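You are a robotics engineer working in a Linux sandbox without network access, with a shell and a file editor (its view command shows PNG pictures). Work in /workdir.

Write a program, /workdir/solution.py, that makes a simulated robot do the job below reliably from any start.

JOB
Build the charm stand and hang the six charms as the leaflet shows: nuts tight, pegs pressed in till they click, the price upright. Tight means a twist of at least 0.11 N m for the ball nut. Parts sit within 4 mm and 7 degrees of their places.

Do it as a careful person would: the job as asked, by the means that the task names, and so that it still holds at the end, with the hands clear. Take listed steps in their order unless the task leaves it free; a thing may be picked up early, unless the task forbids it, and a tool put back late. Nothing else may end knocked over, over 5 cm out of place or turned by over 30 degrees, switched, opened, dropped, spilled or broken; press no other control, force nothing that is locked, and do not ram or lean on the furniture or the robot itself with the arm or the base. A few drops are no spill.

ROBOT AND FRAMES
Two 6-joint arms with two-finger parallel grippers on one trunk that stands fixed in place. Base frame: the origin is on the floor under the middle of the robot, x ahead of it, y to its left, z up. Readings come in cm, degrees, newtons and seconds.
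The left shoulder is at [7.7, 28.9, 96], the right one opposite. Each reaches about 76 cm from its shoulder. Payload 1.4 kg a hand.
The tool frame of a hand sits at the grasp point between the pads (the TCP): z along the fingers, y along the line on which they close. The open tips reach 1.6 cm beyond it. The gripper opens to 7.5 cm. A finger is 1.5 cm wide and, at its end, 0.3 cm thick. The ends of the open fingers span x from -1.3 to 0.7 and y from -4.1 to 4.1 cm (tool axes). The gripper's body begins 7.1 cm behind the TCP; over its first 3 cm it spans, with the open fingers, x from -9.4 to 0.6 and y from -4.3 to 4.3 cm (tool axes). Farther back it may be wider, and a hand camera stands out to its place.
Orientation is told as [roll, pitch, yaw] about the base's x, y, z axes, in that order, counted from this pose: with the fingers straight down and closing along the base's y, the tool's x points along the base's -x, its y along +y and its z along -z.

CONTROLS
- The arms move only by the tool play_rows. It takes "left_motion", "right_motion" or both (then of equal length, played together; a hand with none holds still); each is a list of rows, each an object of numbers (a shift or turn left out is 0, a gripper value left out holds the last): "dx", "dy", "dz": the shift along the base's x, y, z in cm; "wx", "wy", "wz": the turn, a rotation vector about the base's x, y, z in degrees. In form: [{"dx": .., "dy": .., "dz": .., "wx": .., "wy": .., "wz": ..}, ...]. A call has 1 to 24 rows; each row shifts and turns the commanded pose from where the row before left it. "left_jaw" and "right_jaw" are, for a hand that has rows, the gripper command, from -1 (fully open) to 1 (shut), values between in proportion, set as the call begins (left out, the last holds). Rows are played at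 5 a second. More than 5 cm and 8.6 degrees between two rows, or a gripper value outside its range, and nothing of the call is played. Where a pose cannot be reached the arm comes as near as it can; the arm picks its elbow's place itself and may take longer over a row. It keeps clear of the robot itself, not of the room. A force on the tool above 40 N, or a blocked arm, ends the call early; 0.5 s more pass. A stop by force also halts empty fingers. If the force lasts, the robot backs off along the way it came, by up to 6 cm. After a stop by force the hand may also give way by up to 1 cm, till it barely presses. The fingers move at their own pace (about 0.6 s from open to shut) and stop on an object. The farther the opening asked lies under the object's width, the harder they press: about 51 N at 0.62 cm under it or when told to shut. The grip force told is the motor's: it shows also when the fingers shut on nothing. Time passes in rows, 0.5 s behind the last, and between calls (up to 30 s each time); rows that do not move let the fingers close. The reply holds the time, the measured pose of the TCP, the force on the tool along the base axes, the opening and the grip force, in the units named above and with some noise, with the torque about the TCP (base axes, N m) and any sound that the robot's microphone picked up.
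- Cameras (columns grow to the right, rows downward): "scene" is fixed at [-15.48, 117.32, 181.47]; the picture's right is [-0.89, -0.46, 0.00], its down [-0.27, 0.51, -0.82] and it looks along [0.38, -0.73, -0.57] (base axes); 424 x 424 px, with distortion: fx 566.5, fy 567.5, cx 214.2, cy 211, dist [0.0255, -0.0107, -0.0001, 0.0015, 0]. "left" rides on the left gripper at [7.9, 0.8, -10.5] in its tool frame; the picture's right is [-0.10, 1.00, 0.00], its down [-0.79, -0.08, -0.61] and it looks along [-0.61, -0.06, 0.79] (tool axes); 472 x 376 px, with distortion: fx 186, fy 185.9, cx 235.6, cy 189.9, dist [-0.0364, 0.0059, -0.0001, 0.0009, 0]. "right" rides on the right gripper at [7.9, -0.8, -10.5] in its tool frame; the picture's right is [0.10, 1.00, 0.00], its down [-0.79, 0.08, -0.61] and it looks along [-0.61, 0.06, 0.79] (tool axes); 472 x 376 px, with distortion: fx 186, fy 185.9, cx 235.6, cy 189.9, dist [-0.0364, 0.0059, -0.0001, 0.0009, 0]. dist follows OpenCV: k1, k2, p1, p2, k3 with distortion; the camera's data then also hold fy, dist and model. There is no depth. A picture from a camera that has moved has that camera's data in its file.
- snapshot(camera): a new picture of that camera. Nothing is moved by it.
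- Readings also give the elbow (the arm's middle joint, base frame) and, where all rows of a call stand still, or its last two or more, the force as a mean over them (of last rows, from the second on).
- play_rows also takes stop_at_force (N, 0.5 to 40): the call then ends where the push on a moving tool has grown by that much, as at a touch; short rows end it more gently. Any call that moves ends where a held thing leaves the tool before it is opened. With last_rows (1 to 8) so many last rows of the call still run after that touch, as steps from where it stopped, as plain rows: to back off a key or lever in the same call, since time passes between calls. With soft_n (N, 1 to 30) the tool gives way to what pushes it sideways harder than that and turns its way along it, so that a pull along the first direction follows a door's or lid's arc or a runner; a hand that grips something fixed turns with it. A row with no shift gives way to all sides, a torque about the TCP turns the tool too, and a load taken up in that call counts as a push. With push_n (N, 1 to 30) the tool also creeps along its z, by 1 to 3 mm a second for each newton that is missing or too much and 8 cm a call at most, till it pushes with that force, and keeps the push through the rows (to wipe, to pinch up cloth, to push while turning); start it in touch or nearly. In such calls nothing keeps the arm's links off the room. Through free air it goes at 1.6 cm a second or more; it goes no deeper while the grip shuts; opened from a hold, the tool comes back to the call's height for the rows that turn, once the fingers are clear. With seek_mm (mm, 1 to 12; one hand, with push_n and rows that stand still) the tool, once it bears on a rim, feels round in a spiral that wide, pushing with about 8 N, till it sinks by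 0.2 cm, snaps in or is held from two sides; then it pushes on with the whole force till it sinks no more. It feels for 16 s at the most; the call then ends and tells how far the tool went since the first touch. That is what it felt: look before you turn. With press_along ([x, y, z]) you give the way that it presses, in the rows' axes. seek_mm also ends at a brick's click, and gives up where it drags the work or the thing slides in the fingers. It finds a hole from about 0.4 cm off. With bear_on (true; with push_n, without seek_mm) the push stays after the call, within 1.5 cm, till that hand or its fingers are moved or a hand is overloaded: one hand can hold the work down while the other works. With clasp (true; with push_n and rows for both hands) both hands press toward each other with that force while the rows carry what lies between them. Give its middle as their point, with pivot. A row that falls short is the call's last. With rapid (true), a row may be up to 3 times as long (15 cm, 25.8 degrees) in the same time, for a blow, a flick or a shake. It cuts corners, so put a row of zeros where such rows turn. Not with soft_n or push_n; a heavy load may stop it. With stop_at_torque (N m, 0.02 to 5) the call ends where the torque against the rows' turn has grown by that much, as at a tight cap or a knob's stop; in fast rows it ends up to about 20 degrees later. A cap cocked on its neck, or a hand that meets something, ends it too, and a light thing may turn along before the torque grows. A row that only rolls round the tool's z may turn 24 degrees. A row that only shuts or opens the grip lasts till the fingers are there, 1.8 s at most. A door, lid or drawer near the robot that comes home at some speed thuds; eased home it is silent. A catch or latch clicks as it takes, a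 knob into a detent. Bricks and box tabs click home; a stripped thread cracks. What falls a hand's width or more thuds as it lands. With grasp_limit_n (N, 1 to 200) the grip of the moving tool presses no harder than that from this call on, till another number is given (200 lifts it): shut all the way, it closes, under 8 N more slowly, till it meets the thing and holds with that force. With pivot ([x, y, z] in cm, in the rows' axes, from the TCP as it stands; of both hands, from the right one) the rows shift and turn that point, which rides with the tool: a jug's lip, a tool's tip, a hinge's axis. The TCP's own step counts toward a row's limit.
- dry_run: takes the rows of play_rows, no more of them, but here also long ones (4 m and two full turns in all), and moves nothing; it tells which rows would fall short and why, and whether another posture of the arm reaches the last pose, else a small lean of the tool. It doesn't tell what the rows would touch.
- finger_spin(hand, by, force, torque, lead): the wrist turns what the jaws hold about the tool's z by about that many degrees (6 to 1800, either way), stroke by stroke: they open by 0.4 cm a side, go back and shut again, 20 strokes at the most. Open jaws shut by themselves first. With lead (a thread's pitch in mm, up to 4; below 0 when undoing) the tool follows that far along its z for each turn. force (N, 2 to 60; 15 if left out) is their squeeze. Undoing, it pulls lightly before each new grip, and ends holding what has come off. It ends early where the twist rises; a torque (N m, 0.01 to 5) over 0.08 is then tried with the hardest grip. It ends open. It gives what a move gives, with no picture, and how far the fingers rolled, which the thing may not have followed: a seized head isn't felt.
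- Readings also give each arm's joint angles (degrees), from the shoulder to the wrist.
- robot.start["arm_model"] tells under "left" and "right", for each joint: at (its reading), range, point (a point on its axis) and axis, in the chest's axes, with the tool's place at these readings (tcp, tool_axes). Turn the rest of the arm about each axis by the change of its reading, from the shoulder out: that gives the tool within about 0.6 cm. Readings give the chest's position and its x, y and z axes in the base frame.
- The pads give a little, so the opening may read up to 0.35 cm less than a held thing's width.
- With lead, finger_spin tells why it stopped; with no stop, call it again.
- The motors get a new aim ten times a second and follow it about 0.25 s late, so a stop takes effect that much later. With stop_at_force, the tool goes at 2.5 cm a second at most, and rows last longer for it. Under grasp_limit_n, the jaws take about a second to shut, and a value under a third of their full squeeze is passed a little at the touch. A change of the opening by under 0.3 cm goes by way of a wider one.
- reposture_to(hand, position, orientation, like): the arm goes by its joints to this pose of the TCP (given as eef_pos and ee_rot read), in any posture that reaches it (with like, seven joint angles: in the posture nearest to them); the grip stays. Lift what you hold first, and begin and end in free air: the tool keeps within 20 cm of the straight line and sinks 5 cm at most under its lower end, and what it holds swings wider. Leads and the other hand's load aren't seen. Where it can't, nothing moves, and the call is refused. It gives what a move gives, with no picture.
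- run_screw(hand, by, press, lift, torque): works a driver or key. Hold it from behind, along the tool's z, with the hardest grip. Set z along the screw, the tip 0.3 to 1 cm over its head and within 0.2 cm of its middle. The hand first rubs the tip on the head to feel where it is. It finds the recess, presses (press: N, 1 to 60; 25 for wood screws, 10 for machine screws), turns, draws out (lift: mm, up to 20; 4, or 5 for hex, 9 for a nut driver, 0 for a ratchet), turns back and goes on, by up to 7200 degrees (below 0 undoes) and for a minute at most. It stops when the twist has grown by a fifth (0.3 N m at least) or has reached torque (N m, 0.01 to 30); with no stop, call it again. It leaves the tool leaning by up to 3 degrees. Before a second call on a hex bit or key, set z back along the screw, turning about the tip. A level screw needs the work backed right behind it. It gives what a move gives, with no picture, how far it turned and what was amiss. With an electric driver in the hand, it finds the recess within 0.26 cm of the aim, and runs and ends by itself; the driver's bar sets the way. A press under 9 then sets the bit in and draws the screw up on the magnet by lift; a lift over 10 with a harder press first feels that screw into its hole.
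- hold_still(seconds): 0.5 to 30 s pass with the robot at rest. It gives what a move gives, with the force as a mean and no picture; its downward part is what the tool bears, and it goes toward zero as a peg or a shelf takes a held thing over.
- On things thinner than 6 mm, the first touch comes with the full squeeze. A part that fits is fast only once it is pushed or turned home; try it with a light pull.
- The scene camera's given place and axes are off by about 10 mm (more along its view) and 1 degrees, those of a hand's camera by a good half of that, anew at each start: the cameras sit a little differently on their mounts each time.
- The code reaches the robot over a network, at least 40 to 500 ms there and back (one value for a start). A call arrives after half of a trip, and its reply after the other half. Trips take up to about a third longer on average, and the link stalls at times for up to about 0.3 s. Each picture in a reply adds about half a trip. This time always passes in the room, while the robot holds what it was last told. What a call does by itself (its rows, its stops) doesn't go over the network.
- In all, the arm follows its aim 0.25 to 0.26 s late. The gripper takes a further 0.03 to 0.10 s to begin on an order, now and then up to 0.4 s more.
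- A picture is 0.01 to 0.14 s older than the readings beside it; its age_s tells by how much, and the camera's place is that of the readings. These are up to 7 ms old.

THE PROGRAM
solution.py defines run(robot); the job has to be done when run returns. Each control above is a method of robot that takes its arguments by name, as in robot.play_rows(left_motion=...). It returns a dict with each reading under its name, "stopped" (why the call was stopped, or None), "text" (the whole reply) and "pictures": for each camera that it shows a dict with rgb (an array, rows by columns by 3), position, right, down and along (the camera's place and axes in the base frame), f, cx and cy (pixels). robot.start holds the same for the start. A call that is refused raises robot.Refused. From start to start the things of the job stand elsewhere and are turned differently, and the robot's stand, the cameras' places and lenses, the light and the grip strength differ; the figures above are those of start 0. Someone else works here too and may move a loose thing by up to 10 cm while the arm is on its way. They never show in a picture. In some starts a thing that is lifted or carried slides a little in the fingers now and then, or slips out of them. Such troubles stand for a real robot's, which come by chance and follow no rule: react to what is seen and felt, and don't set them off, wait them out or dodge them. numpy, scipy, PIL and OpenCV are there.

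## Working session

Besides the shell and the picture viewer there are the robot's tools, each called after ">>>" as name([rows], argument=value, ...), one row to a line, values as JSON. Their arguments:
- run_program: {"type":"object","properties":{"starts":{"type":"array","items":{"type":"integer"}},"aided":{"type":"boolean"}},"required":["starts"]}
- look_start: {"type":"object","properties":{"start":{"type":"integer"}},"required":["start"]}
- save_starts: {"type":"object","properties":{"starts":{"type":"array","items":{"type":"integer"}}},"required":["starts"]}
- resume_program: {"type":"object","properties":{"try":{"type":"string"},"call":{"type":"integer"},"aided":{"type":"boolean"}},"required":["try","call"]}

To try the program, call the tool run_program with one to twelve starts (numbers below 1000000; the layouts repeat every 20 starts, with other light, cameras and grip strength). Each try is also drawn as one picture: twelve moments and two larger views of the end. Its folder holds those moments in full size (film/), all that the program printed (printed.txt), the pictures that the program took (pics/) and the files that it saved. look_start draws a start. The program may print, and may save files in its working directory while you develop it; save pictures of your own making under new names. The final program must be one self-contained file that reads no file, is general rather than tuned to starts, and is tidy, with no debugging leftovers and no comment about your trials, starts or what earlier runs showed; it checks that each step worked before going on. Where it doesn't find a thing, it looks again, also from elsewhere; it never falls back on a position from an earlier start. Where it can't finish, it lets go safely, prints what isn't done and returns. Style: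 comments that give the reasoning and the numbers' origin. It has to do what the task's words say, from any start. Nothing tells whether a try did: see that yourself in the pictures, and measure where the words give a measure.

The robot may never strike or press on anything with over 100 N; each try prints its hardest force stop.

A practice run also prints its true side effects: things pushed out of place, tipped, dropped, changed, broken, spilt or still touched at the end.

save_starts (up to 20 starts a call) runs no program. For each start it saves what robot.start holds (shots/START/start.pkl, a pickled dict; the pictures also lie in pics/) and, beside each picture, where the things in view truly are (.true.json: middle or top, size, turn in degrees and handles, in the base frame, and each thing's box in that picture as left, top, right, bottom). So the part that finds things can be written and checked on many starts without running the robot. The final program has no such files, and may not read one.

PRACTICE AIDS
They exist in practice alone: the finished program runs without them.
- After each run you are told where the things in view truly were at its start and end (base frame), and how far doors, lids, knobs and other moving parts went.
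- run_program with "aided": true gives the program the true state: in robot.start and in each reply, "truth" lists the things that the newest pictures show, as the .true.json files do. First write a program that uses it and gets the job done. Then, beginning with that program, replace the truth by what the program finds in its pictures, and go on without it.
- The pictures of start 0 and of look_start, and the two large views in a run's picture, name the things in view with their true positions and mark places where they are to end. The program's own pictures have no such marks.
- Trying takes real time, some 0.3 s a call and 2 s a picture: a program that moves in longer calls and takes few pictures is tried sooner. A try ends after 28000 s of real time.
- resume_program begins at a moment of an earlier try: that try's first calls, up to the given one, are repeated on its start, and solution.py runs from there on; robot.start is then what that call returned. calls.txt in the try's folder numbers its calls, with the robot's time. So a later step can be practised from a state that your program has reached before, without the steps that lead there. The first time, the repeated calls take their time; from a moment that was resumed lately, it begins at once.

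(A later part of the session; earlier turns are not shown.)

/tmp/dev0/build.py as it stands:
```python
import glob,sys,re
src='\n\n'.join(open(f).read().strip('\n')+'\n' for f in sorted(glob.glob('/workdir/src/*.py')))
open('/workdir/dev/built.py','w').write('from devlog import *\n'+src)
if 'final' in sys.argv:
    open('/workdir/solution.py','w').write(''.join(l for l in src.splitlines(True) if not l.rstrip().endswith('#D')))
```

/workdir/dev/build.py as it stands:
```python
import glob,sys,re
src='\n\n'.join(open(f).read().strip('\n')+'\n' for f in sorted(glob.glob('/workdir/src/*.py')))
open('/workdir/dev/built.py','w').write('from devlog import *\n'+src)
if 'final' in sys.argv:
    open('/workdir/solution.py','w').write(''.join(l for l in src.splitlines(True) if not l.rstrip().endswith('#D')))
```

```bash
cd /workdir; cat src/90_job.py; cat dev/devlog.py; cat solution.py
```

```text
# ---------------------------------------------------------------- the job

TRIES = 5
ASKEW = (0, 6, -6, 12, -12, 22, -22)  # how far from square a ring may go on


def stand_stretch(T):
    """With the plinth at T: by how much it is too far off for the hands.

    Each has to reach the farthest peg, and the right wrist has to be squarely 12 cm before the leftmost ring."""
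    needs = [(hand, (POST_X + PEG_END - 1.5, -SIDE[hand] * peg_y(0), 0), 71) for hand in HANDS]
    needs.append(("right", (POST_X - 0.9 - HANG - 12.2, peg_y(0), 0), 58))
    return max(norm((apply(T, point) - arm_base(hand))[:2]) - most for hand, point, most in needs)


def rack_stretch(T):
    """The same for the kit rack: a wrist has to be 14 cm to one side of the header."""
    wrists = apply(T, [(RACKS["kit rack"]["header"][0], y, 0) for y in (14, -14)])
    return min(norm((wrist - arm_base(hand))[:2]) for wrist in wrists for hand in HANDS) - 52


class Job(Pegs):
    """The leaflet's steps."""

    def hang(self, name, seat):
        """Threads the ring over the peg's head, which leaves 4 mm all round, and lowers it on the shaft."""
        # If no grip does for both ends, the ring may also go on a little askew.
        hand = self.holder(name)
        starts = [] if hand else self.starts(name)
        options = []
        for turn in ASKEW:
            askew = seat._replace(local=seat.local @ pose(R=rot(turn * Z)))
            ends = self.end_holds(name, askew, slack=1.2, **dict(grips=[self.grip_on(name)], hands=[hand]) if hand else {})
            options.append((bool(ends if hand else cheapest(starts, ends)), any(end.hand == "right" for end in ends), askew))
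            if options[-1][0]:
                break
        seat = max(options, key=lambda option: option[:2])[2]
        log("  askew", heading(seat.local))  #D
        hold = self.fetch(name, seat, slack=1.2)
        hand = hold.hand
        self.hover(name, seat)
        for height in (0.7, -1.3):
            self.settle(hand, self.tool_for(name, seat, height), 0.15)
            self.review(name, seat)
            log("  ring", self.offsets(name, seat).ravel())  #D
        self.settle(hand, self.tool_for(name, seat, -seat.depth), 0.2)
        self.review(name, seat)
        offset = (inv(self.goal(seat)) @ self[name].pose)[:3, 3]
        log("  ring", offset)  #D
        if abs(offset[0]) > 0.8 or norm(offset[1:]) > 0.7:
            raise Failed("the ring isn't round the peg")
        seat = seat._replace(local=shifted(seat.local, seat.settles * Z))
        self.settle(hand, shifted(self.goal(seat), 0.1 * Z) @ inv(self[name].local), 0.15, 2)
        self.let_go(name, seat, hold, slack=1.2)

    def crown(self, name, seat):
        """The lower finger is under the header, so that is let go with its dowels half in."""
        hold = self.fetch(name, seat, lift=1.0, slack=0.4)
        hand = hold.hand
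        self.hover(name, seat)
        aside = self.enter(name, seat, self.peck)
        self.move(hand, self.tool_for(name, seat, -0.95, aside), pace=0.4, free=False)
        self.let_go(name, seat, hold, slack=0.9, short=0.2)

    def better_places(self, base, stretch, far, turn, others):
        """Poses, the best first, to which a thing can slide and be easier to reach: so far off and so much turned at most."""
        here, middle = base.pose, apply(base.pose, base.shape.solids[0][1])
        least = others.room([(base.shape, here)], 1.3) - 0.1
        steps = np.linspace(-far, far, 2 * math.ceil(far) + 1)
        moves = [(dx, dy, angle) for dx, dy in itertools.product(steps, steps) if math.hypot(dx, dy) <= far
                 for angle in range(-turn, turn + 1, 3)]
        places = [shifted(turned(here, angle * Z, middle), dx * X + dy * Y) for dx, dy, angle in moves]
        costs = np.maximum([stretch(T) for T in places], -3) + 0.2 * np.linalg.norm(moves * np.array([1, 1, 0.3]), axis=1)
        for i in np.argsort(costs)[:(costs < stretch(here) - 0.5).sum()]:
            if all(others.room([(base.shape, between(here, places[i], share))], 2) > least for share in (1, 0.7, 0.4, 0.2)):
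                yield places[i]

    def draw_near(self, name, handles, stretch, far, turn):
        """Slides a thing that is too far off to where the hands reach it, by one of the parts that stand in it."""
        base = self[name]
        if stretch(base.pose) < 0:
            return
        others = Obstacles(self.fixed[4:] + [(t.shape, t.pose) for t in self.things.values() if not t.under(base)])
        goals = itertools.islice(self.better_places(base, stretch, far, turn, others), 5)
        holds = [(handle, hold) for handle in handles if self[handle].parent is base
                 for hold in self.holds(handle, self[handle].pose, 0 * Z) if hold.grip.pose[2, 3] < 7]
        for goal, (handle, hold) in itertools.product(goals if holds else (), holds):
            local = self.homes.get(handle, self[handle].local)
            q = self.aim_at(hold.hand, goal @ local @ hold.turn @ hold.grip.pose)
            if leeway(q) > 8 and others.room(self.arm(hold.hand, q, hold.grip.width + GAP)) > 0.3:
                break
        else:
            return
        log_from = base.pose  #D
        hand = hold.hand
        self.park(OTHER[hand])
        self.grab(handle, hold, 200)
        grip = inv(self[handle].pose) @ self.tools[hand].pose
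        # The handle's play lets the thing trail by some degrees, which the second pull makes up for.
        for _ in range(2):
            self.move(hand, goal @ local @ grip, pace=0.8, free=False)
            T = self.tools[hand].pose @ inv(grip) @ inv(local)
            self.put(name, None, flat(*T[:2, 3], heading(T)), 0.3 * ON_TABLE)
            A = carry(local)[:, 5:] * 4
            self.cov[base.rows, base.rows] += A @ A.T
            self.glance()
            grip = inv(base.pose @ local) @ self.tools[hand].pose
        self.leave(hand, hold.approach)
        self.jostle(base, 0.3)
        self.glance()
        log("DRAWN", name, log_from[:2, 3], heading(log_from), goal[:2, 3], heading(goal), base.pose[:2, 3], heading(base.pose), truth(name))  #D

    def recover(self):
        """Gets both hands clear after a step has gone wrong, and looks round."""
        for hand in HANDS:
            self.ease(hand)
            for thing in self.load(hand):
                if self.width[hand] < self.held[hand] - 0.4:
                    self.forget(thing.name)
            if not self.load(hand) and self.width[hand] > 0.3:
                self.jaws(hand, max(self.opening[hand], self.width[hand] + GAP * (self.opening[hand] == 0)), grasp_limit_n=200)
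        self.busy.clear()
        for hand in list(self.exits):
            with contextlib.suppress(Failed):
                self.withdraw(hand, self.exits.pop(hand))
        self.rest()
        for thing in self.things.values():
            if thing.parent is None:
                self.jostle(thing, 0.3)
        for hand in HANDS:
            self.look(hand, wary=True)
        for hand in HANDS * 2:
            with contextlib.suppress(Failed):
                self.park(hand)
        for hand in HANDS:
            self.look(hand, wary=True)

    def attempt(self, step, *args):
        """Does a step, if need be several times and in other ways. A part that is in place isn't fitted again."""
        seat = args[-1] if isinstance(args[-1], Seat) else None
        for tries in range(TRIES):
            self.whim = 0.7 * tries
            try:
                for name in list(self.lost):
                    self.find(name, seat)
                return None if seat and args[0] in self.homes else step(*args)
            except Failed as why:
                log("FAILED", step.__name__, args[:1], why, ">".join(f.name for f in traceback.extract_tb(why.__traceback__)[1:]))  #D
                self.recover()
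                if tries == TRIES - 1:
                    raise

    def steps(self):
        """Each step's name, method and arguments, in the leaflet's order."""
        stand_nearer = None, self.draw_near, "plinth", POSTS, stand_stretch, 12, 12
        yield "left post", self.install, "post 0", post_seat(1)
        yield stand_nearer
        yield "right post", self.install, "post 1", post_seat(-1)
        yield "rail", self.bridge, "rail", rail_seat(*POSTS)
        nuts = sorted(("nut 0", "nut 1"), key=lambda name: -self[name].pose[1, 3])
        for name, side in zip(nuts, HANDS):
            yield side + " nut on", self.start_nut, name, nut_seat(SIDE[side])
            yield side + " nut tight", self.tighten, name
        # A rack counts as out of place from 5 cm or 30 degrees.
        yield None, self.draw_near, "kit rack", ["price"], rack_stretch, 3.5, 21
        yield "price", self.slot_in, "price", price_seat()
        for i in range(6):
            yield stand_nearer
            yield f"peg {i + 1}", self.press_peg, i + 1
        for i, name in enumerate(CHARMS):
            yield name, self.hang, name, charm_seat(i)
        yield "header", self.crown, "header", header_seat()

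    def finish(self):
        """Leaves both hands empty and clear, and returns the parts that are then seen not to be in place."""
        for hand in HANDS:
            with contextlib.suppress(Failed):
                if self.load(hand):
                    self.lay_down(hand)
        for hand in HANDS * 2:
            with contextlib.suppress(Failed):
                self.park(hand)
        self.glance()
        return [name for name in self.homes if self[name].seen > 15 and self[name].agreement < 0.15]


def run(robot):
    job = Job(robot)
    try:
        job.survey()
    except Failed as why:
        print(f"Nothing is done: {why}.")
        return
    steps = list(job.steps())
    try:
        while steps:
            job.attempt(*steps[0][1:])
            del steps[0]
    except Failed as why:
        print(f"Not done ({why}):", ", ".join(what for what, *_ in steps if what))
    astray = job.finish()
    if astray:
        print("Not in place at the end:", ", ".join(astray))
    elif not steps:
        print("The stand is built and the charms are hung.")
import os; os.environ['OPENBLAS_NUM_THREADS']='1'
import numpy as np
np.set_printoptions(precision=2,suppress=True,linewidth=200)
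class L: f=None; clock=0.0; calls=0; truth=None; quiet=False
def log(*a):
    if L.quiet: return
    a=[round(x,2) if isinstance(x,(float,np.floating)) else x for x in a]
    if L.f: print(f'[{L.calls}|{L.clock:.0f}]',*a,file=L.f,flush=True)
    else: print(*a)
import cv2,pickle,time
L.n=0
def show(K,pic,sc=2):
    if L.quiet: return
    L.n+=1
    log('LOOK',L.n,pic.hand,' '.join(f'{t.name.replace(" ","")}:{t.agreement:.2f}/{t.seen}' for t in K.things.values() if t.seen>5 and (t.agreement<0.6 or t.under(K.tools['left']) or t.under(K.tools['right']))))
    if not L.f: return
    im=cv2.resize((pic.rgb[:,:,::-1]*255).astype(np.uint8),None,fx=sc,fy=sc,interpolation=cv2.INTER_CUBIC)
    th=list(K.things.values())+K.fingers['left']+K.fingers['right']; m=K.marks(pic,th)
    if len(m):
        uv,n,*_=K.linearise(pic,th,m); o,w,v=pic.match(m,uv,n,np.ones(len(m)))
        for u,k,ww,vv in zip(uv,m[:,11],w,v): cv2.circle(im,tuple(np.int32((u+.5)*sc*16-8)),9,(0,255,0) if ww>.2 else (0,0,255) if vv and k==0 else (255,128,0),-1,cv2.LINE_AA,4)
    os.makedirs('o',exist_ok=True); cv2.imwrite(f'o/{L.n}.jpg',im[::-1,::-1],[cv2.IMWRITE_JPEG_QUALITY,88])
class Spy:
    """Counts and logs the robot's calls."""
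    def __init__(s,robot): s.r=robot; s.start=robot.start; s.Refused=robot.Refused; s.last=robot.start; L.truth=robot.start.get('truth')
    def __getattr__(s,name):
        def call(**k):
            try: r=getattr(s.r,name)(**k)
            except s.Refused as e: log('REFUSED',name,str(e)[:200]); raise
            L.calls+=1; L.clock=r.get('clock',L.clock); L.truth=r.get('truth') or L.truth
            if 'clock' in r: s.last=r
            extra=[l for l in r['text'].split('\n') if l and not l.startswith(('clock','left_','right_','chest','stops so far')) and 'joints allow' not in l]
            if extra and name!='snapshot': log('  !!',name,' | '.join(extra)[:400])
            return r
        return call
import copy,traceback,sys
def shapes_of(K): return {**K.shapes,'F0':K.fingers['left'][0].shape,'F1':K.fingers['left'][1].shape,'F2':K.fingers['right'][0].shape,'F3':K.fingers['right'][1].shape,'palm':K.tools['left'].shape,'fore':K.forearm,'wrist':K.wrist}
def light(p):
    p=copy.copy(p); p.maps={}; p.tint=p.rgb=None; return p
def write(K,extra,f):
    ids={id(v):k for k,v in shapes_of(K).items()}; C=copy.copy(K); C.robot=None; C.known_grips={}; C.pictures={h:light(p) for h,p in K.pictures.items()}
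    class P(pickle.Pickler):
        def persistent_id(s,o): return ids.get(id(o))
    P(open(f,'wb')).dump((C,extra))
def restore(f,fresh):
    S=shapes_of(fresh)
    class U(pickle.Unpickler):
        def persistent_load(s,k): return S[k]
    K,extra=U(open(f,'rb')).load(); K.__class__=type(fresh)
    for k,v in fresh.__dict__.items(): K.__dict__.setdefault(k,v)
    K.shapes=fresh.shapes
    if K.motors is fresh.motors: K.motors=dict(K.q)
    return K,extra
class Still:
    class Refused(Exception): pass
    def __init__(s,st=0): s.start=pickle.load(open(f'/workdir/shots/{st}/start.pkl','rb'))
    def reposture_to(s,**k): raise s.Refused()
def dump(K,pic):
    if L.f:
        os.makedirs('o',exist_ok=True); p=copy.copy(pic); p.maps={}; p.tint=None; p.rgb=(pic.rgb*255+.5).astype(np.uint8); write(K,(p,L.truth),f'o/{L.n+1}.pkl')
def save(K,tag): write(K,(L.calls,L.n),f'ck_{tag}.pkl'); log('CHECKPOINT',tag,'call',L.calls)
def begin(robot,cls,ck=None):
    L.f=open('log.txt','w'); L.t=open('trace.txt','w')
    if not ck: return cls(Spy(robot))
    K,(L.calls,L.n)=restore('/workdir/runs/'+ck+'.pkl',cls(Still())); K.robot=Spy(robot); return K
def trace(K,hand,aim,n):
    if L.f:
        import built; A=built.chain(hand,aim)[0]; B=built.chain(hand,K.q[hand])[0]
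        print(f'[{L.calls}|{L.clock:.0f}]',hand,n,'aim',A[:3,3],'miss',B[:3,3]-A[:3,3],'dq',K.q[hand]-aim,'q',K.q[hand].round(),'w',K.width[hand],file=L.t,flush=True)
def truth(name): return [(*t['centre'],t['yaw'],t['tilt']) for t in L.truth or [] if name in t['name']]
def guarded(f):
    def run(robot):
        try: f(robot)
        except Exception: log('CRASH',traceback.format_exc()[-900:])
    return run
def soft(f,*a,**k):
    import built
    try: return f(*a,**k)
    except built.Failed as e: log('failed:',str(e)[:100])
def tell(K,tag,*names):
    K.robot.snapshot(camera='scene'); log(tag,*[truth(n) for n in names])

def job(robot,cls,ck=None,first=None,last=None,skip=(),ahead=None,limit=1e9):
    """Runs the steps with checkpoints; goes on after a failed step where it can."""
    import built
    t0=time.time(); K=begin(robot,cls,ck)
    if not ck: K.survey(); save(K,'survey')
    if ahead: ahead(K)
    on=first is None; gave=0
    for what,step,*args in K.steps():
        what=what or 'draw'; on=on or what==first
        if not on or what.startswith(tuple(skip)): continue
        t=time.time(); log('STEP',what)
        try: K.attempt(step,*args); log('DONE',what,round(time.time()-t),'s cpu',round(time.process_time())); save(K,what.replace(' ','_'))
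        except (built.Failed,KeyError) as e:
            log('GAVE UP',what,repr(e)); gave+=1
            if gave>2 or what in ('left post','right post','rail'): break
            for h in ('left','right'):
                if K.load(h): soft(K.lay_down,h)
            K.lost.clear()
        if what==last or time.time()-t0>limit: break
    log('ASTRAY',K.finish()); K.robot.snapshot(camera='scene')
    for t in L.truth or []: log('END',t['name'],t['centre'],t['yaw'],t['tilt'])
    return K
import sys; sys.path.insert(0,'/workdir/dev')
from built import *
@guarded
def run(robot):
    st=int(os.getcwd().split('start')[-1])
    job(robot,Job,skip=() if st%20 in (0,3,11,16) else ('left nut','right nut'),limit=4000)
```

```bash
cd /workdir; sed -n 1,330p src/40_vision.py | grep -n "def \|^class \|^[A-Z_]* *=" ; sed -n '330,$p' src/40_vision.py | grep -n "def \|^class "; cat src/45_finding.py; cat dev/top.py; ls runs | tail -30; df -h /workdir | tail -1
```

```text
4:def sample(image, uv):
12:def likeness(tint, colour):
23:class Picture:
26:    def __init__(self, data, hand):
37:    def project(self, Q):
46:    def within(self, Q, uv, margin=4):
49:    def map(self, material):
54:    def lookup(self, Q, material):
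59:    def rate(self, probes, poses):
69:    def steps(self, marks, uv, normal, reach):
95:    def match(self, marks, uv, normal, spread):
109:SLACK = np.array([0.08, 0.08, 0.08, 0.16, 0.16, 0.16])  # what constant offsets leave unexplained at the tool
110:ON_TABLE = np.array([1.0, 1.0, 0, 0, 0, 2.5])            # the ways in which a thing slides, per cm
111:IN_FINGERS = np.array([0.15, 0.02, 0.15, 0.4, 2.0, 0.4])  # and how a part settles in a grip, in the tool's axes
113:SHIFTY = {("peg", "peg rack"): [0.6, 0, 0, 0, 0, 0], ("rail", "plinth"): [0.4, 0.25, 0.1, 0.1, 1.5, 0.8]}
115:JOINT_OFFSETS = np.array([0.5, 0.6, 0.7, 3.0, 1.4, 3.0])
119:def twist(d):
123:def twists(d):
130:def carry(T):
139:class Frame:
142:    def __init__(self, name, shape=None, parent=None, local=None):
151:    def seen(self):
155:    def agreement(self):
159:    def pose(self):
162:    def under(self, other):
165:    def response(self, n):
172:    def nudge(self, d):
176:def sag(q):
184:class Joints(Frame):
187:    def __init__(self, hand, foot):
191:    def angles(self, q):
194:    def links(self, q):
200:    def readings(self, T):
204:    def read(self, q):
208:    def response(self, n):
213:    def nudge(self, d):
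218:class Scene:
221:    def __init__(self, mounts):
241:    def __getitem__(self, name):
244:    def track(self, frame, spread):
251:    def doubt(self, frame, spread):
254:    def put(self, name, parent, local, spread):
265:    def forget(self, name):
269:    def state(self):
272:    def restore(self, state):
277:    def fade(self, frame, home, keep):
283:    def read(self, hand, q, width):
295:    def relative(self, frame, other):
300:    def uncertainty(self, frame, other, point=(0, 0, 0)):
305:    def bodies(self):
308:    def balance(self, pic):
318:    def marks(self, pic, things):
22:    def linearise(self, pic, things, marks):
43:    def correct(self, J, offset, weight, moved):
55:    def anneal(self, score, G, cov):
70:    def surprise(self, thing):
80:    def catch(self, pic, things, marks):
112:    def fit(self, pic, things):
136:    def probes(self, pic, things, frame, margin, most=70, eye=None):
155:    def climb(self, pic, probes, start, spread, rounds=4, tries=200):
165:    def aim(self, pic, things):
177:    def seat(self, pic):
185:    def root(self, thing):
188:    def family(self, thing):
191:    def search(self, pic, things, places, headings):
# ---------------------------------------------------------------- finding things

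LOOSE = ("plinth", "kit rack", "peg rack", "rail", "charm rack", "nut 0", "nut 1")
IN_RACK = np.array([0.03, 0.03, 0.02, 0.4, 0.4, 0.7])


def table_grid(step, x=(14, 80), y=(-72, 48)):
    return np.stack(np.meshgrid(np.arange(*x, step), np.arange(*y, step), [TABLE]), -1).reshape(-1, 3)


class Kit(Scene):
    """The scene, with ways to find the kit in it and to keep up with it."""

    def __init__(self, mounts):
        super().__init__(mounts)
        self.slot_colours = np.zeros((6, 6))

    def clearance(self, points, but=(), things=None):
        """About how far points are from the nearest known thing."""
        least = np.full(len(points), np.inf)
        for thing in things or self.things.values():
            if not any(thing.under(other) for other in but):
                local = apply(inv(thing.pose), points)
                for planes, *_ in thing.shape.solids:
                    least = np.minimum(least, (local @ planes[:, :3].T + planes[:, 3]).max(1))
        return least

    def colour_at(self, pic, points, material):
        return pic.lookup(apply(inv(self.eyes[pic.hand].pose), points)[None], material)[0]

    def charm_colours(self, pic, rack):
        """How much of each charm's colour shows over each slot of the rack at that pose."""
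        spots = np.array([[(x - 0.2, y + dy, z) for dy in (-0.8, -0.4, 0, 0.4, 0.8) for z in (2.2, 2.6, 3.0)]
                          for x, y in CHARM_SLOTS]).reshape(-1, 3)
        return np.array([self.colour_at(pic, apply(rack, spots), M[name]).reshape(6, -1).mean(1) for name in CHARMS])

    def sort_charms(self, pic):
        rack = self["charm rack"]
        self.slot_colours += self.charm_colours(pic, rack.pose)
        for name, slot in zip(CHARMS, linear_sum_assignment(-self.slot_colours)[1]):
            place = pose([*CHARM_SLOTS[slot], RING_HEIGHT[name]])
            if name not in self.things or gap(self[name].local, place)[0] > 2:
                self.put(name, rack, place, IN_RACK * [4, 3, 2, 3, 5, 3])

    def darkness(self, pic, thing, T):
        """How much darker the thing's openings are than the wood round them, were it at T."""
        S = thing.shape.sharp[thing.shape.sharp[:, 14] > 0]
        Q = apply(inv(self.eyes[pic.hand].pose) @ T, np.stack([S[:, :3] - 0.3 * S[:, 9:12], S[:, :3] + 0.5 * S[:, 9:12]]))
        uv = pic.project(Q)
        light = sample(pic.tint, uv)[..., 2]
        return float((np.clip(light[1] - light[0], -0.4, 0.4) * pic.within(Q, uv).all(0) * S[:, 12]).sum())

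    def discover(self, pic, name):
        """Looks all over the table for a thing that isn't known yet."""
        nut = name.startswith("nut")
        thing = Frame(name, self.shapes["nut" if nut else name])
        held = [Frame(part, self.shapes[part.split()[0]], thing, pose(p)) for part, p in RACKS.get(name, {}).items()]
        places = table_grid(0.6 if nut else 1.0)
        material = int(thing.shape.sharp[0, 13])
        coloured = np.max([self.colour_at(pic, places + [dx, 0, 1.5], material) for dx in (0, 3 * (name in RACKS))], 0)
        places = places[coloured > 0.25]
        places = places[self.clearance(places + Z) > 1.0]
        if not len(places):
            return False
        # The kit faces the robot, more or less; only the plinth is alike enough to lie either way round.
        T, rating = self.search(pic, [thing] + held, places, [0] if nut else np.arange(-75, 76, 6))
        log("   search", name, round(rating, 2), T is not None and T[:2, 3])  #D
        if rating < (0.6 if nut else 0.4):
            return False
        if name == "kit rack":
            board = apply(T, [(7.5, y, z) for y in np.arange(-5, 6) for z in (3.2, 6.2)])
            if self.colour_at(pic, board, M["teal"]).mean() < 0.4:
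                return False
        if name == "rail":
            # The table's edge has the same colour, but no table in front of it.
            side = np.sign(apply(inv(T), self.eyes[pic.hand].pose[:3, 3])[0])
            if self.colour_at(pic, apply(T, [(2.2 * side, y, 0) for y in range(-14, 15)]), M["white"]).mean() < 0.4:
                return False
        if name == "charm rack" and (self.charm_colours(pic, T).max(1) > 0.1).sum() < 3:
            return False
        thing = self.put(name, None, flat(*T[:2, 3], heading(T)), ON_TABLE * [3, 3, 0, 0, 0, 0 if nut else 2])
        for part in held:
            self.put(part.name, thing, part.local, IN_RACK * ([6, 1, 1, 0, 1, 1] if name == "peg rack" else 1))
        return True


"""top views: top.py STARTS -> v/a.png"""
from sim import *
def top(K,label,sc=4.2):
    im=np.full((int(72*sc),int(112*sc),3),255,np.uint8); P=lambda p:np.int32(np.c_[(46-p[:,1])*sc,(86-p[:,0])*sc])
    for y in range(-60,50,10): cv2.line(im,*map(tuple,P(np.array([[14,y],[86,y]])).tolist()),(225,225,225) if y else (170,170,170))
    for x in range(20,90,10): cv2.line(im,*map(tuple,P(np.array([[x,-66],[x,46]])).tolist()),(225,225,225) if x!=50 else (170,170,170))
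    for shape,T in [(t.shape,t.pose) for t in K.things.values()]+K.fixed[4:]:
        cv2.polylines(im,[cv2.convexHull(P(apply(T,shape.corners)))],True,(0,0,200) if shape is K['plinth'].shape else (60,60,60))
    for t in tr(K.st):
        if not any(k in t['name'] for k in ('charm','post','rail','nut','plinth','price','header')): p=P(np.array([t['centre']]))[0]; cv2.circle(im,tuple(p.tolist()),3,(200,0,0),-1); cv2.putText(im,t['name'][:12],tuple((p+4).tolist()),0,.35,(200,0,0))
    cv2.putText(im,label,(4,18),0,.7,(0,0,0),2); return im
if __name__=='__main__':
    L.quiet=True; ims=[]
    for st in map(int,sys.argv[1:]): K=make(st); K.st=st; ims.append(top(K,str(st)))
    sheet(ims,3,'/workdir/v/a.png')
033_start29
033_start31
033_start33
033_start34
033_start37
034_start20
035_start20
036_start20
037_start40
037_start41
037_start42
037_start43
037_start44
037_start45
037_start46
037_start52
037_start54
037_start56
038_start60
038_start61
038_start62
038_start63
038_start66
038_start67
038_start69
038_start71
038_start72
038_start73
038_start76
038_start79
/dev/vda        252G  9.7G   72G  12% /
```

```bash
cd /workdir; sed -n 108,345p src/40_vision.py; cat dev/fake.py | head -60; cat dev/brief.py
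```

```text
SLACK = np.array([0.08, 0.08, 0.08, 0.16, 0.16, 0.16])  # what constant offsets leave unexplained at the tool
ON_TABLE = np.array([1.0, 1.0, 0, 0, 0, 2.5])            # the ways in which a thing slides, per cm
IN_FINGERS = np.array([0.15, 0.02, 0.15, 0.4, 2.0, 0.4])  # and how a part settles in a grip, in the tool's axes
# Pegs slide in the grooves of their rack, and the rail sways on the loose posts.
SHIFTY = {("peg", "peg rack"): [0.6, 0, 0, 0, 0, 0], ("rail", "plinth"): [0.4, 0.25, 0.1, 0.1, 1.5, 0.8]}
# The spreads and the foot's mean pose come from a calibration of the arms by their cameras.
JOINT_OFFSETS = np.array([0.5, 0.6, 0.7, 3.0, 1.4, 3.0])
FOOT, FOOT_SPREAD = np.array([-0.35, 0, -0.05, 0, -0.85, 0]), np.array([0.3, 0.3, 0.3, 0.2, 0.5, 0])


def twist(d):
    return pose(d[:3], rot(d[3:]))


def twists(d):
    poses = np.tile(np.eye(4), (len(d), 1, 1))
    poses[:, :3, :3] = Rotation.from_rotvec(d[:, 3:], degrees=True).as_matrix()
    poses[:, :3, 3] = d[:, :3]
    return poses


def carry(T):
    """Turns a small shift and turn of a frame into those of the frame in which T is its pose."""
    R, (x, y, z) = T[:3, :3], np.radians(T[:3, 3])
    A = np.zeros((6, 6))
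    A[:3, :3] = A[3:, 3:] = R
    A[:3, 3:] = np.array([[0, -z, y], [z, 0, -x], [-y, x, 0]]) @ R
    return A


class Frame:
    """A thing, hand or camera, with its pose in its parent's frame."""

    def __init__(self, name, shape=None, parent=None, local=None):
        self.name, self.shape, self.parent = name, shape, parent
        self.local = np.eye(4) if local is None else local
        self.rows = None       # its six places in the filter
        # For edges across x and across y: how many of their points the last picture could show,
        # and how many of those were where they should be.
        self.tally = np.zeros((2, 2), int)

    @property
    def seen(self):
        return self.tally[0].sum()

    @property
    def agreement(self):
        return self.tally[1].sum() / max(self.seen, 1)

    @property
    def pose(self):
        return self.local if self.parent is None else self.parent.pose @ self.local

    def under(self, other):
        return self is other or (self.parent is not None and self.parent.under(other))

    def response(self, n):
        """How it moves, in its own axes, with each of the filter's n numbers."""
        J = np.zeros((6, n)) if self.parent is None else carry(inv(self.local)) @ self.parent.response(n)
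        if self.rows is not None:
            J[:, self.rows] += np.eye(6)
        return J

    def nudge(self, d):
        self.local = self.local @ twist(d)


def sag(q):
    """How far the arm's weight bends each joint beyond its reading, by the same calibration."""
    _, shoulder, elbow, wrist, side, _ = np.radians(q).T
    fore, lean = np.sin(shoulder + elbow - math.radians(BEND)), math.pi - shoulder - elbow - wrist
    return np.stack([0 * fore, 0.26 * np.sin(shoulder) + 0.68 * fore, -0.46 * fore, 0.59 * np.sin(lean),
                     0.47 * np.cos(lean) * np.cos(side), 0 * fore]).T


class Joints(Frame):
    """The end of an arm on its foot: its joint readings plus their offsets."""

    def __init__(self, hand, foot):
        super().__init__(hand + " joints", None, foot)
        self.hand, self.q, self.offset = hand, np.zeros(6), np.zeros(6)

    def angles(self, q):
        return q + self.offset + sag(q + self.offset)

    def links(self, q):
        """Like chain, but where the arm truly is at the readings q."""
        T, points, axes = chain(self.hand, self.angles(q))
        F = self.parent.local @ pose(-arm_base(self.hand))
        return F @ T, apply(F, points), axes @ F[:3, :3].T

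    def readings(self, T):
        q = posture(self.hand, pose(arm_base(self.hand)) @ inv(self.parent.local) @ T)
        return q - sag(q) - self.offset

    def read(self, q):
        self.q = q
        self.local = shifted(chain(self.hand, self.angles(q))[0], -arm_base(self.hand))

    def response(self, n):
        J = carry(inv(self.local)) @ self.parent.response(n)
        J[:, self.rows] = np.kron(np.eye(2), self.local[:3, :3].T) @ jacobian(self.hand, self.angles(self.q))
        return J

    def nudge(self, d):
        self.offset = self.offset + d
        self.read(self.q)


class Scene:
    """All that is known about where things are."""

    def __init__(self, mounts):
        self.shapes = kit_shapes()
        self.frames, self.things, self.lost = [], {}, {}
        self.cov = np.zeros((0, 0))
        self.white = {}
        self.random = np.random.default_rng(0)
        self.joints, self.tools, self.eyes, self.fingers = {}, {}, {}, {}
        palm = palm_shape()
        for hand in HANDS:
            foot = self.track(Frame(hand + " foot", None, None, pose(arm_base(hand)) @ twist(FOOT)), FOOT_SPREAD)
            self.joints[hand] = self.track(Joints(hand, foot), JOINT_OFFSETS)
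            # The foot's x makes up for the offsets in a middle pose, so that only the tool's direction is far off there.
            A = np.eye(len(self.cov))
            A[foot.rows.start, self.joints[hand].rows] = -jacobian(hand, posture(hand, tool((30, 20 * SIDE[hand], 95))))[0]
            self.cov = A @ self.cov @ A.T
            self.tools[hand] = self.track(Frame(hand, palm, self.joints[hand]), SLACK)
            self.eyes[hand] = self.track(Frame(hand + " camera", None, self.tools[hand], mounts[hand]),
                                         [0.5, 0.5, 0.8, 0.6, 0.6, 0.6])
            self.fingers[hand] = [Frame(hand + " finger", finger_shape(s), self.tools[hand]) for s in (1, -1)]

    def __getitem__(self, name):
        return self.things[name]

    def track(self, frame, spread):
        frame.rows = slice(len(self.cov), len(self.cov) + 6)
        self.cov = np.pad(self.cov, (0, 6))
        self.frames.append(frame)
        self.doubt(frame, spread)
        return frame

    def doubt(self, frame, spread):
        self.cov[frame.rows, frame.rows] += np.diag(np.square(spread))

    def put(self, name, parent, local, spread):
        """Enters a thing, or gives it a new parent and pose."""
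        if name not in self.things:
            shape = self.shapes.get(name) or self.shapes[name.split()[0]]
            self.things[name] = self.lost.pop(name, None) or self.track(Frame(name, shape), np.zeros(6))
        thing = self.things[name]
        thing.parent, thing.local = parent, local.copy()
        self.cov[thing.rows] = self.cov[:, thing.rows] = 0
        self.doubt(thing, spread)
        return thing

    def forget(self, name):
        for thing in self.family(self[name]):
            self.lost[thing.name] = self.things.pop(thing.name)

    def state(self):
        return self.cov.copy(), [dict(vars(frame)) for frame in self.frames]

    def restore(self, state):
        self.cov = state[0].copy()
        for frame, fields in zip(self.frames, state[1]):
            vars(frame).update(fields)

    def fade(self, frame, home, keep):
        """Keeps only that share of how a frame differs from its home pose."""
        frame.local = between(home, frame.local, keep)
        self.cov[frame.rows] *= keep
        self.cov[:, frame.rows] *= keep

    def read(self, hand, q, width):
        """Takes new readings. The unexplained part of the error fades as the arm moves on."""
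        joints, tool_frame = self.joints[hand], self.tools[hand]
        moved = norm(q - joints.q)
        keep = math.exp(-moved / 60 - 0.05 * min(moved, 1))
        joints.read(q)
        self.fade(tool_frame, np.eye(4), keep)
        self.doubt(tool_frame, SLACK * math.sqrt(1 - keep ** 2))
        self.doubt(joints, np.full(6, 0.002 * math.sqrt(moved)))
        for s, finger in zip((1, -1), self.fingers[hand]):
            finger.local = pose(s * width / 2 * Y)

    def relative(self, frame, other):
        """How frame moves against other, in other's axes, with each of the filter's numbers."""
        n = len(self.cov)
        return carry(inv(other.pose) @ frame.pose) @ frame.response(n) - other.response(n)

    def uncertainty(self, frame, other, point=(0, 0, 0)):
        """Standard deviations, along frame's axes, of its point against other."""
        J = carry(pose(-np.asarray(point, float))) @ self.relative(other, frame)
        return np.sqrt(np.diag(J @ self.cov @ J.T))

    def bodies(self):
        return [*self.things.values(), *self.tools.values(), *self.fingers["left"], *self.fingers["right"]]

    def balance(self, pic):
        """Takes out the camera's colour cast, which the table in its first picture gives."""
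        if pic.hand not in self.white:
            grid = np.stack(np.meshgrid(np.arange(30.0, 70), np.arange(-35.0, 35), [TABLE]), -1).reshape(-1, 3)
            Q = apply(inv(self.eyes[pic.hand].pose), grid)
            uv = pic.project(Q)
            tints = sample(pic.tint, uv[pic.within(Q, uv)][None])[0]
            self.white[pic.hand] = np.median(tints[tints[:, 2] > np.percentile(tints[:, 2], 55)], axis=0)
        pic.tint -= self.white[pic.hand]

    def marks(self, pic, things):
        """Points about 3 pixels apart on the visible edges: rows as from Shape.edges, and whose they are."""
        camera = self.eyes[pic.hand].pose
        to_camera = inv(camera)
        rows, points = [np.zeros((0, 13))], [np.zeros((0, 3))]
        for i, thing in enumerate(things):
            T = to_camera @ thing.pose
            E = thing.shape.edges(inv(T)[:3, 3])
            Q = apply(T, E[:, :3])
            uv = pic.project(Q)
            length = np.linalg.norm(pic.project(Q + 0.01 * E[:, 3:6] @ T[:3, :3].T) - uv, axis=1) * 100 * E[:, 9]
            keep = pic.within(Q, uv) & (np.diff(np.floor(np.cumsum(np.minimum(length, 3)) / 3), prepend=0) > 0)
            keep &= Q[:, 2] > 6  # nearer than that, a millimetre is more than the search reaches
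            if kind_of(thing.name) == "peg":
                # The sheen along its top would be taken for the room behind it.
                keep &= (E[:, 6:9] @ thing.pose[2, :3] < 0.6) | (np.abs(E[:, 6]) > 0.3)
            rows.append(np.column_stack([E[keep], np.full(keep.sum(), i)]))
            points.append(Q[keep])
        rows, points = np.vstack(rows), np.vstack(points)
        rays, free = unit(points), np.ones(len(rows), bool)
        for body in self.bodies():
            T = to_camera @ body.pose
            back = inv(T)
            own = np.array([thing is body for thing in things])[rows[:, 12].astype(int)]
            gripper = body.name not in self.things
            for planes, middle, radius, opaque in body.shape.solids:
                middle = apply(T, middle)
                near = free & (np.linalg.norm(np.cross(rays, middle), axis=1) < radius + 0.3) & ~(own & gripper)
"""An offline stand-in with true poses, for the planner."""
import sys; sys.path.insert(0,'/workdir/dev')
import subprocess,os; os.environ.get("NOBUILD") or subprocess.run([sys.executable,"/workdir/dev/build.py"])
from built import *
import pickle,json,time
exec(open('/workdir/dev/off.py').read().split("np.set_printoptions(precision=2,suppress=True,linewidth=170)")[1])
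class FakeRobot:
    class Refused(Exception): pass
    def __init__(s,st): s.start=pickle.load(open(f'/workdir/shots/{st}/start.pkl','rb'))
    def reposture_to(s,**k): raise s.Refused()
def world(cls,st):
    K=cls(FakeRobot(st)); t=tr(st); TP=truth_poses(t)
    for n,T in TP.items():
        K.put(n,None,T,np.zeros(6))
        for part,p in RACKS.get(n,{}).items(): K.put(part,K[n],pose(p),np.zeros(6))
    for n in CHARMS:
        c=[x for x in t if x['name']==n+' charm'][0]['centre']; p=apply(inv(K['charm rack'].pose),c); K.put(n,K['charm rack'],pose([p[0],p[1],RING_HEIGHT[n]]),np.zeros(6))
    return K
def describe(T):
    z=T[:3,2]; yaw=math.degrees(math.atan2(z[1],z[0])); lean=math.degrees(math.acos(-z[2])); r=rotvec(inv(tool([0,0,0],yaw,lean))@T)[2]
    return f'y{yaw:.0f} l{lean:.0f} r{r:.0f}'
import sys,re
for f in sys.argv[1:]:
  for l in open(f):
    if not l.startswith('=='): print(l.rstrip()[:200]); continue
    h,b=l.rstrip().split(':',1); P=b.split(' | ')
    pl=[float(x) for x in re.findall(r'plan ([0-9.inf]+)',b)]
    print(h,'pegmax',max(pl,default=0),'hands',b.count('HAND'),' | '.join(re.sub(r'( FAILED [^@]*@\S+)(.*?)\1',r'\1 x2',p)[:170] for p in P if re.search('FAILED|ROOM|DRAW|RELAY|ASKEW|HAND HAND',p)))
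```

```bash
cd /workdir/dev; python3 build.py; NOBUILD=1 python3 top.py 0 4 5 10 12 14 15 16 18 2>&1 | tail -3
```

```text
(no output)
```

View /workdir/v/a.png

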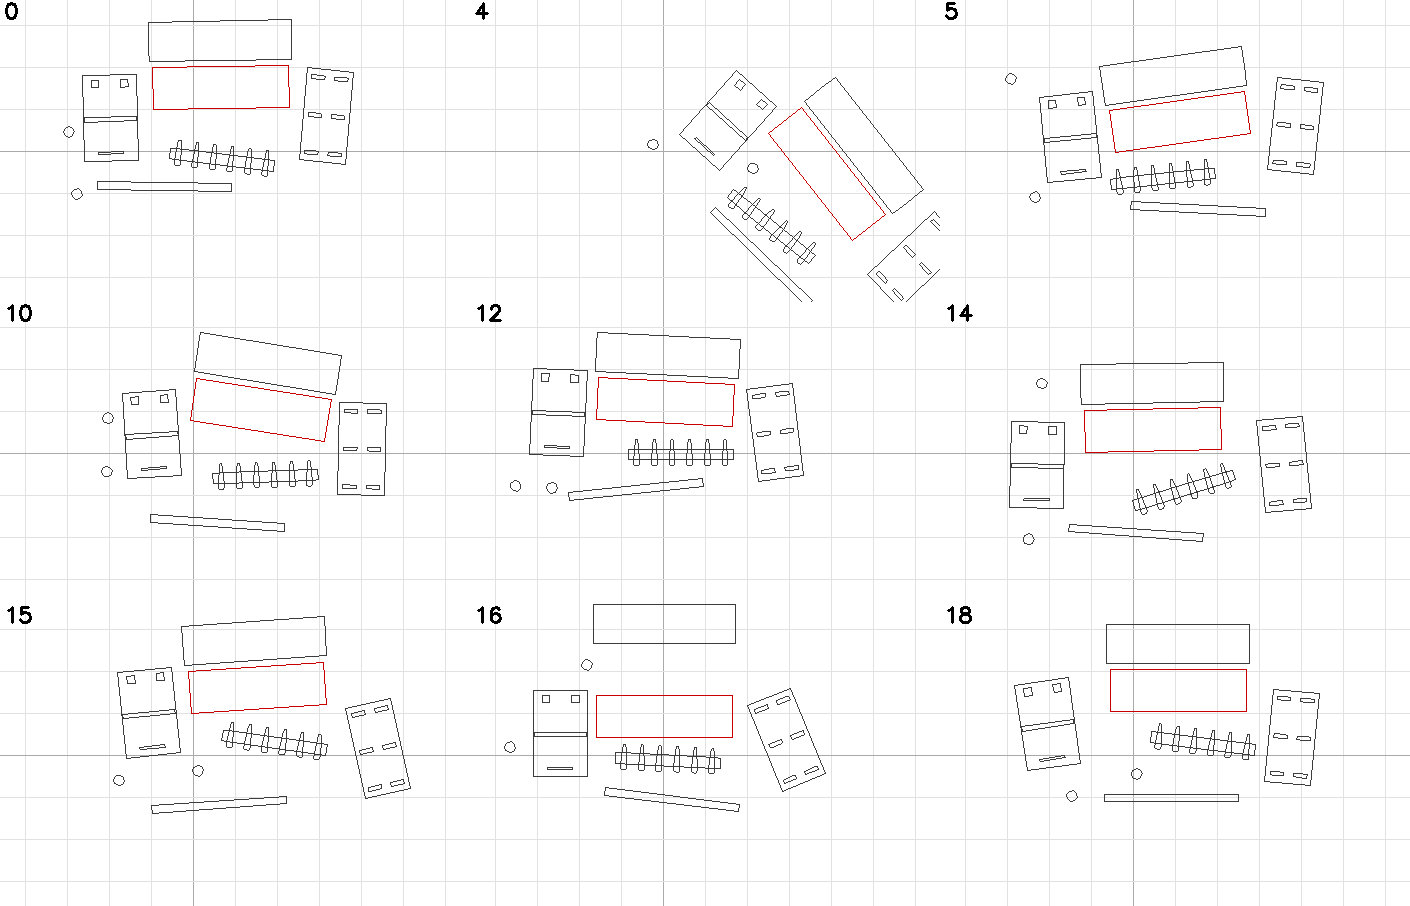

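```bash
cd /workdir/dev; ls /tmp/sim_*.pkl | wc -l; python3 brief.py /tmp/s1.txt | cut -c1-420; grep -n "FAILED\|GAVE\|STEP\|lenient" ../runs/038_start79/log.txt | head -30; cat t12.py
```

```text
51
== 16 calls 417 looks 249 clock 1276 cpu 114 pegmax 4.7 hands 2 right nut on: l5.4 RELAY r1.1 ROOM 0.14 | header: l1.8 HAND FAILED no free way @crown>fetch>hand_over>hand_over>park>route>route
== 12 calls 418 looks 254 clock 1267 cpu 127 pegmax 5.5 hands 3 DRAW: plinth [62. -0.] -3 (2.6) -> [60. -2.] 3 (-1.9) | DRAW: kit rack [51. 25.] -2 (2.7) -> [49. 22.] 10 (-3.0) | house: FAILED no way to hold it @hang>fetch>chain_of x2
== 18 calls 429 looks 251 clock 1272 cpu 121 pegmax 9.0 hands 3 DRAW: plinth [ 65. -11.] 0 (4.9) -> [64. -7.] -3 (0.9)
== 19 calls 421 looks 251 clock 1297 cpu 106 pegmax 4.9 hands 3 DRAW: plinth [61.  1.] -2 (3.0) -> [59. -1.] 7 (-3.1)
== 10 calls 419 looks 256 clock 1254 cpu 147 pegmax 5.7 hands 2 DRAW: plinth [ 60. -16.] -9 (3.6) -> [ 58. -15.] -15 (0.5) | left nut tight: FAILED no free way @tighten>tighten>steady>grab>grab>reach_in>travel>travel>route>route | right nut on: l1.1 RELAY r1.0 FAILED no free way @start_nut>fetch>pick>pick>reach_in>travel>travel>route>route x2 | right nut tight: FAILED no free way @tighten>tighten>travel>travel>route>
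== 0 calls 256 looks 154 clock 830 cpu 51 pegmax 4.2 hands 2 DRAW: plinth [65. -7.] 1 (2.2) -> [59. -5.] -2 (-3.2) | peg 1: hole 6 peg 1 tilt 0.8 plan 4.2 l2.6 FAILED out of reach @press_peg>travel>travel hole 1 peg 1 tilt 0.8 plan 0.0 | peg 2: hole 6 peg 0 tilt 0.8 plan 4.2 l2.6 FAILED out of reach @press_peg>travel>travel hole 3 peg 0 tilt 0.8 plan 0.0
== 1 calls 397 looks 239 clock 1223 cpu 78 pegmax 4.2 hands 2 
== 2 calls 431 looks 251 clock 1314 cpu 67 pegmax 5.3 hands 3 DRAW: kit rack [50. 24.] -0 (0.2) -> [48. 23.] 6 (-3.0)
== 3 calls 419 looks 255 clock 1270 cpu 59 pegmax 5.5 hands 2 DRAW: plinth [63.  1.] 9 (1.3) -> [61.  1.] 15 (-3.2) | DRAW: kit rack [51. 28.] 7 (0.4) -> [48. 27.] 10 (-3.0)
== 6 calls 408 looks 248 clock 1270 cpu 93 pegmax 4.2 hands 4 rail: r1.3 HAND FAILED no free way @bridge>fetch>hand_over>hand_over>reach_in>travel>travel>route>route HAND | star: r0.3 ROOM -1.35 | flower: r0.3 ROOM -0.24
== 7 calls 402 looks 251 clock 1250 cpu 65 pegmax 4.2 hands 2 DRAW: plinth [59. -3.] -9 (0.7) -> [58. -4.] -3 (-3.1) | butterfly: r0.3 FAILED no free way @hang>fetch>pick>pick>reach_in>travel>travel>route>route r0.3
== 8 calls 408 looks 247 clock 1255 cpu 71 pegmax 4.1 hands 2 DRAW: plinth [57. -1.] -11 (1.0) -> [55. -2.] -5 (-2.7)
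== 13 calls 417 looks 243 clock 1274 cpu 86 pegmax 4.3 hands 3 
== 14 calls 381 looks 229 clock 1141 cpu 135 pegmax 4.2 hands 1 left nut on: l1.2 FAILED no free way @start_nut>fetch>pick>pick>reach_in>travel>travel>park>route>route l1.2 | right nut on: l1.2 RELAY r1.1 | peg 6: hole 5 peg 2 tilt 0.8 plan 4.2 l2.6 FAILED no free way @press_peg>fetch>pick>pick>reach_in>travel>travel>route>route x2 | star: r0.3 FAILED no free way @hang>hover>bring>travel>travel>park>route>route x2 | 
== 17 calls 418 looks 239 clock 1221 cpu 59 pegmax 4.1 hands 2 
== 5 calls 409 looks 247 clock 1240 cpu 74 pegmax 4.2 hands 2 DRAW: plinth [ 57. -11.] 8 (0.8) -> [55. -9.] 2 (-3.1)
== 15 calls 220 looks 133 clock 716 cpu 41 pegmax 0 hands 2 DRAW: plinth [ 66. -15.] 4 (9.4) -> [ 64. -15.] -2 (6.3) | DRAW: kit rack [52. 10.] 6 (0.8) -> [49.  9.] 12 (-3.2) | DRAW: plinth [ 64. -15.] -2 (6.3) -> [ 64. -13.] -2 (5.6)
== 4 calls 299 looks 226 clock 950 cpu 130 pegmax 4.9 hands 0 DRAW: plinth [ 44. -39.] -52 (6.6) -> [ 43. -36.] -64 (0.6) | rail: r1.7 FAILED no free way @bridge>hover>bring>travel>travel>route>route x2 | right nut tight: FAILED out of reach @tighten>tighten>sweep x2 | peg 1: hole 6 peg 5 tilt 0.8 plan 4.9 FAILED no way to hold it @press_peg>fetch>chain_of x2 | peg 2: hole 6 peg 5 tilt 0.8 plan 4.9 FAILED no way to h
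20:[11|20] STEP left post
74:[68|105] STEP draw
91:[87|135] STEP right post
133:[132|216] STEP rail
141:[135|228] FAILED bridge ('rail',) it has been moved bridge>fetch>pick>reach_in>check
164:[154|260]   lenient route 0.06
263:[277|443] FAILED bridge ('rail',) it doesn't go in bridge>enter
270:[286|456] FAILED bridge ('rail',) no free way bridge>hover>bring>travel>route
279:[293|466] FAILED bridge ('rail',) no free way bridge>hover>bring>travel>route
289:[300|480] FAILED bridge ('rail',) no free way bridge>hover>bring>travel>route
298:[307|494] GAVE UP rail NoWay('no free way')
from sim import *
L.quiet=True
def ld(f,st):
    K0=make(st); K,ex=restore(f'/tmp/sim_{f}.pkl',K0); K.robot=K0.robot; K.robot.K=K; K.robot.q=dict(K.q); K.robot.cmd=dict(K.command); K.robot.w=dict(K.width); K.st=st; return K,ex
def show_holds(K,H,place,n=6):
    print('  ',len(H),[(h.hand[0],round(float(h.cost),1),tuple(h.grip.pose[:3,3].round(1).tolist()),describe(place@h.turn@h.grip.pose)) for h in H[:n]])
if __name__=='__main__':
    K,_=ld('0_right_post_0',0); n='post 1'; print(K.holder(n),K['plinth'].pose[:2,3],K[n].pose[:3,3])
    show_holds(K,K.starts(n),K[n].pose); s=post_seat(-1); show_holds(K,K.end_holds(n,s),K.goal(s))
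    K,_=ld('9_star_0',9); n='star'; print(K.holder(n),K['plinth'].pose[:2,3],K[n].pose[:3,3],heading(K[n].pose))
    show_holds(K,K.starts(n),K[n].pose); s=charm_seat(0); show_holds(K,K.end_holds(n,s,slack=1.2),K.goal(s))
```

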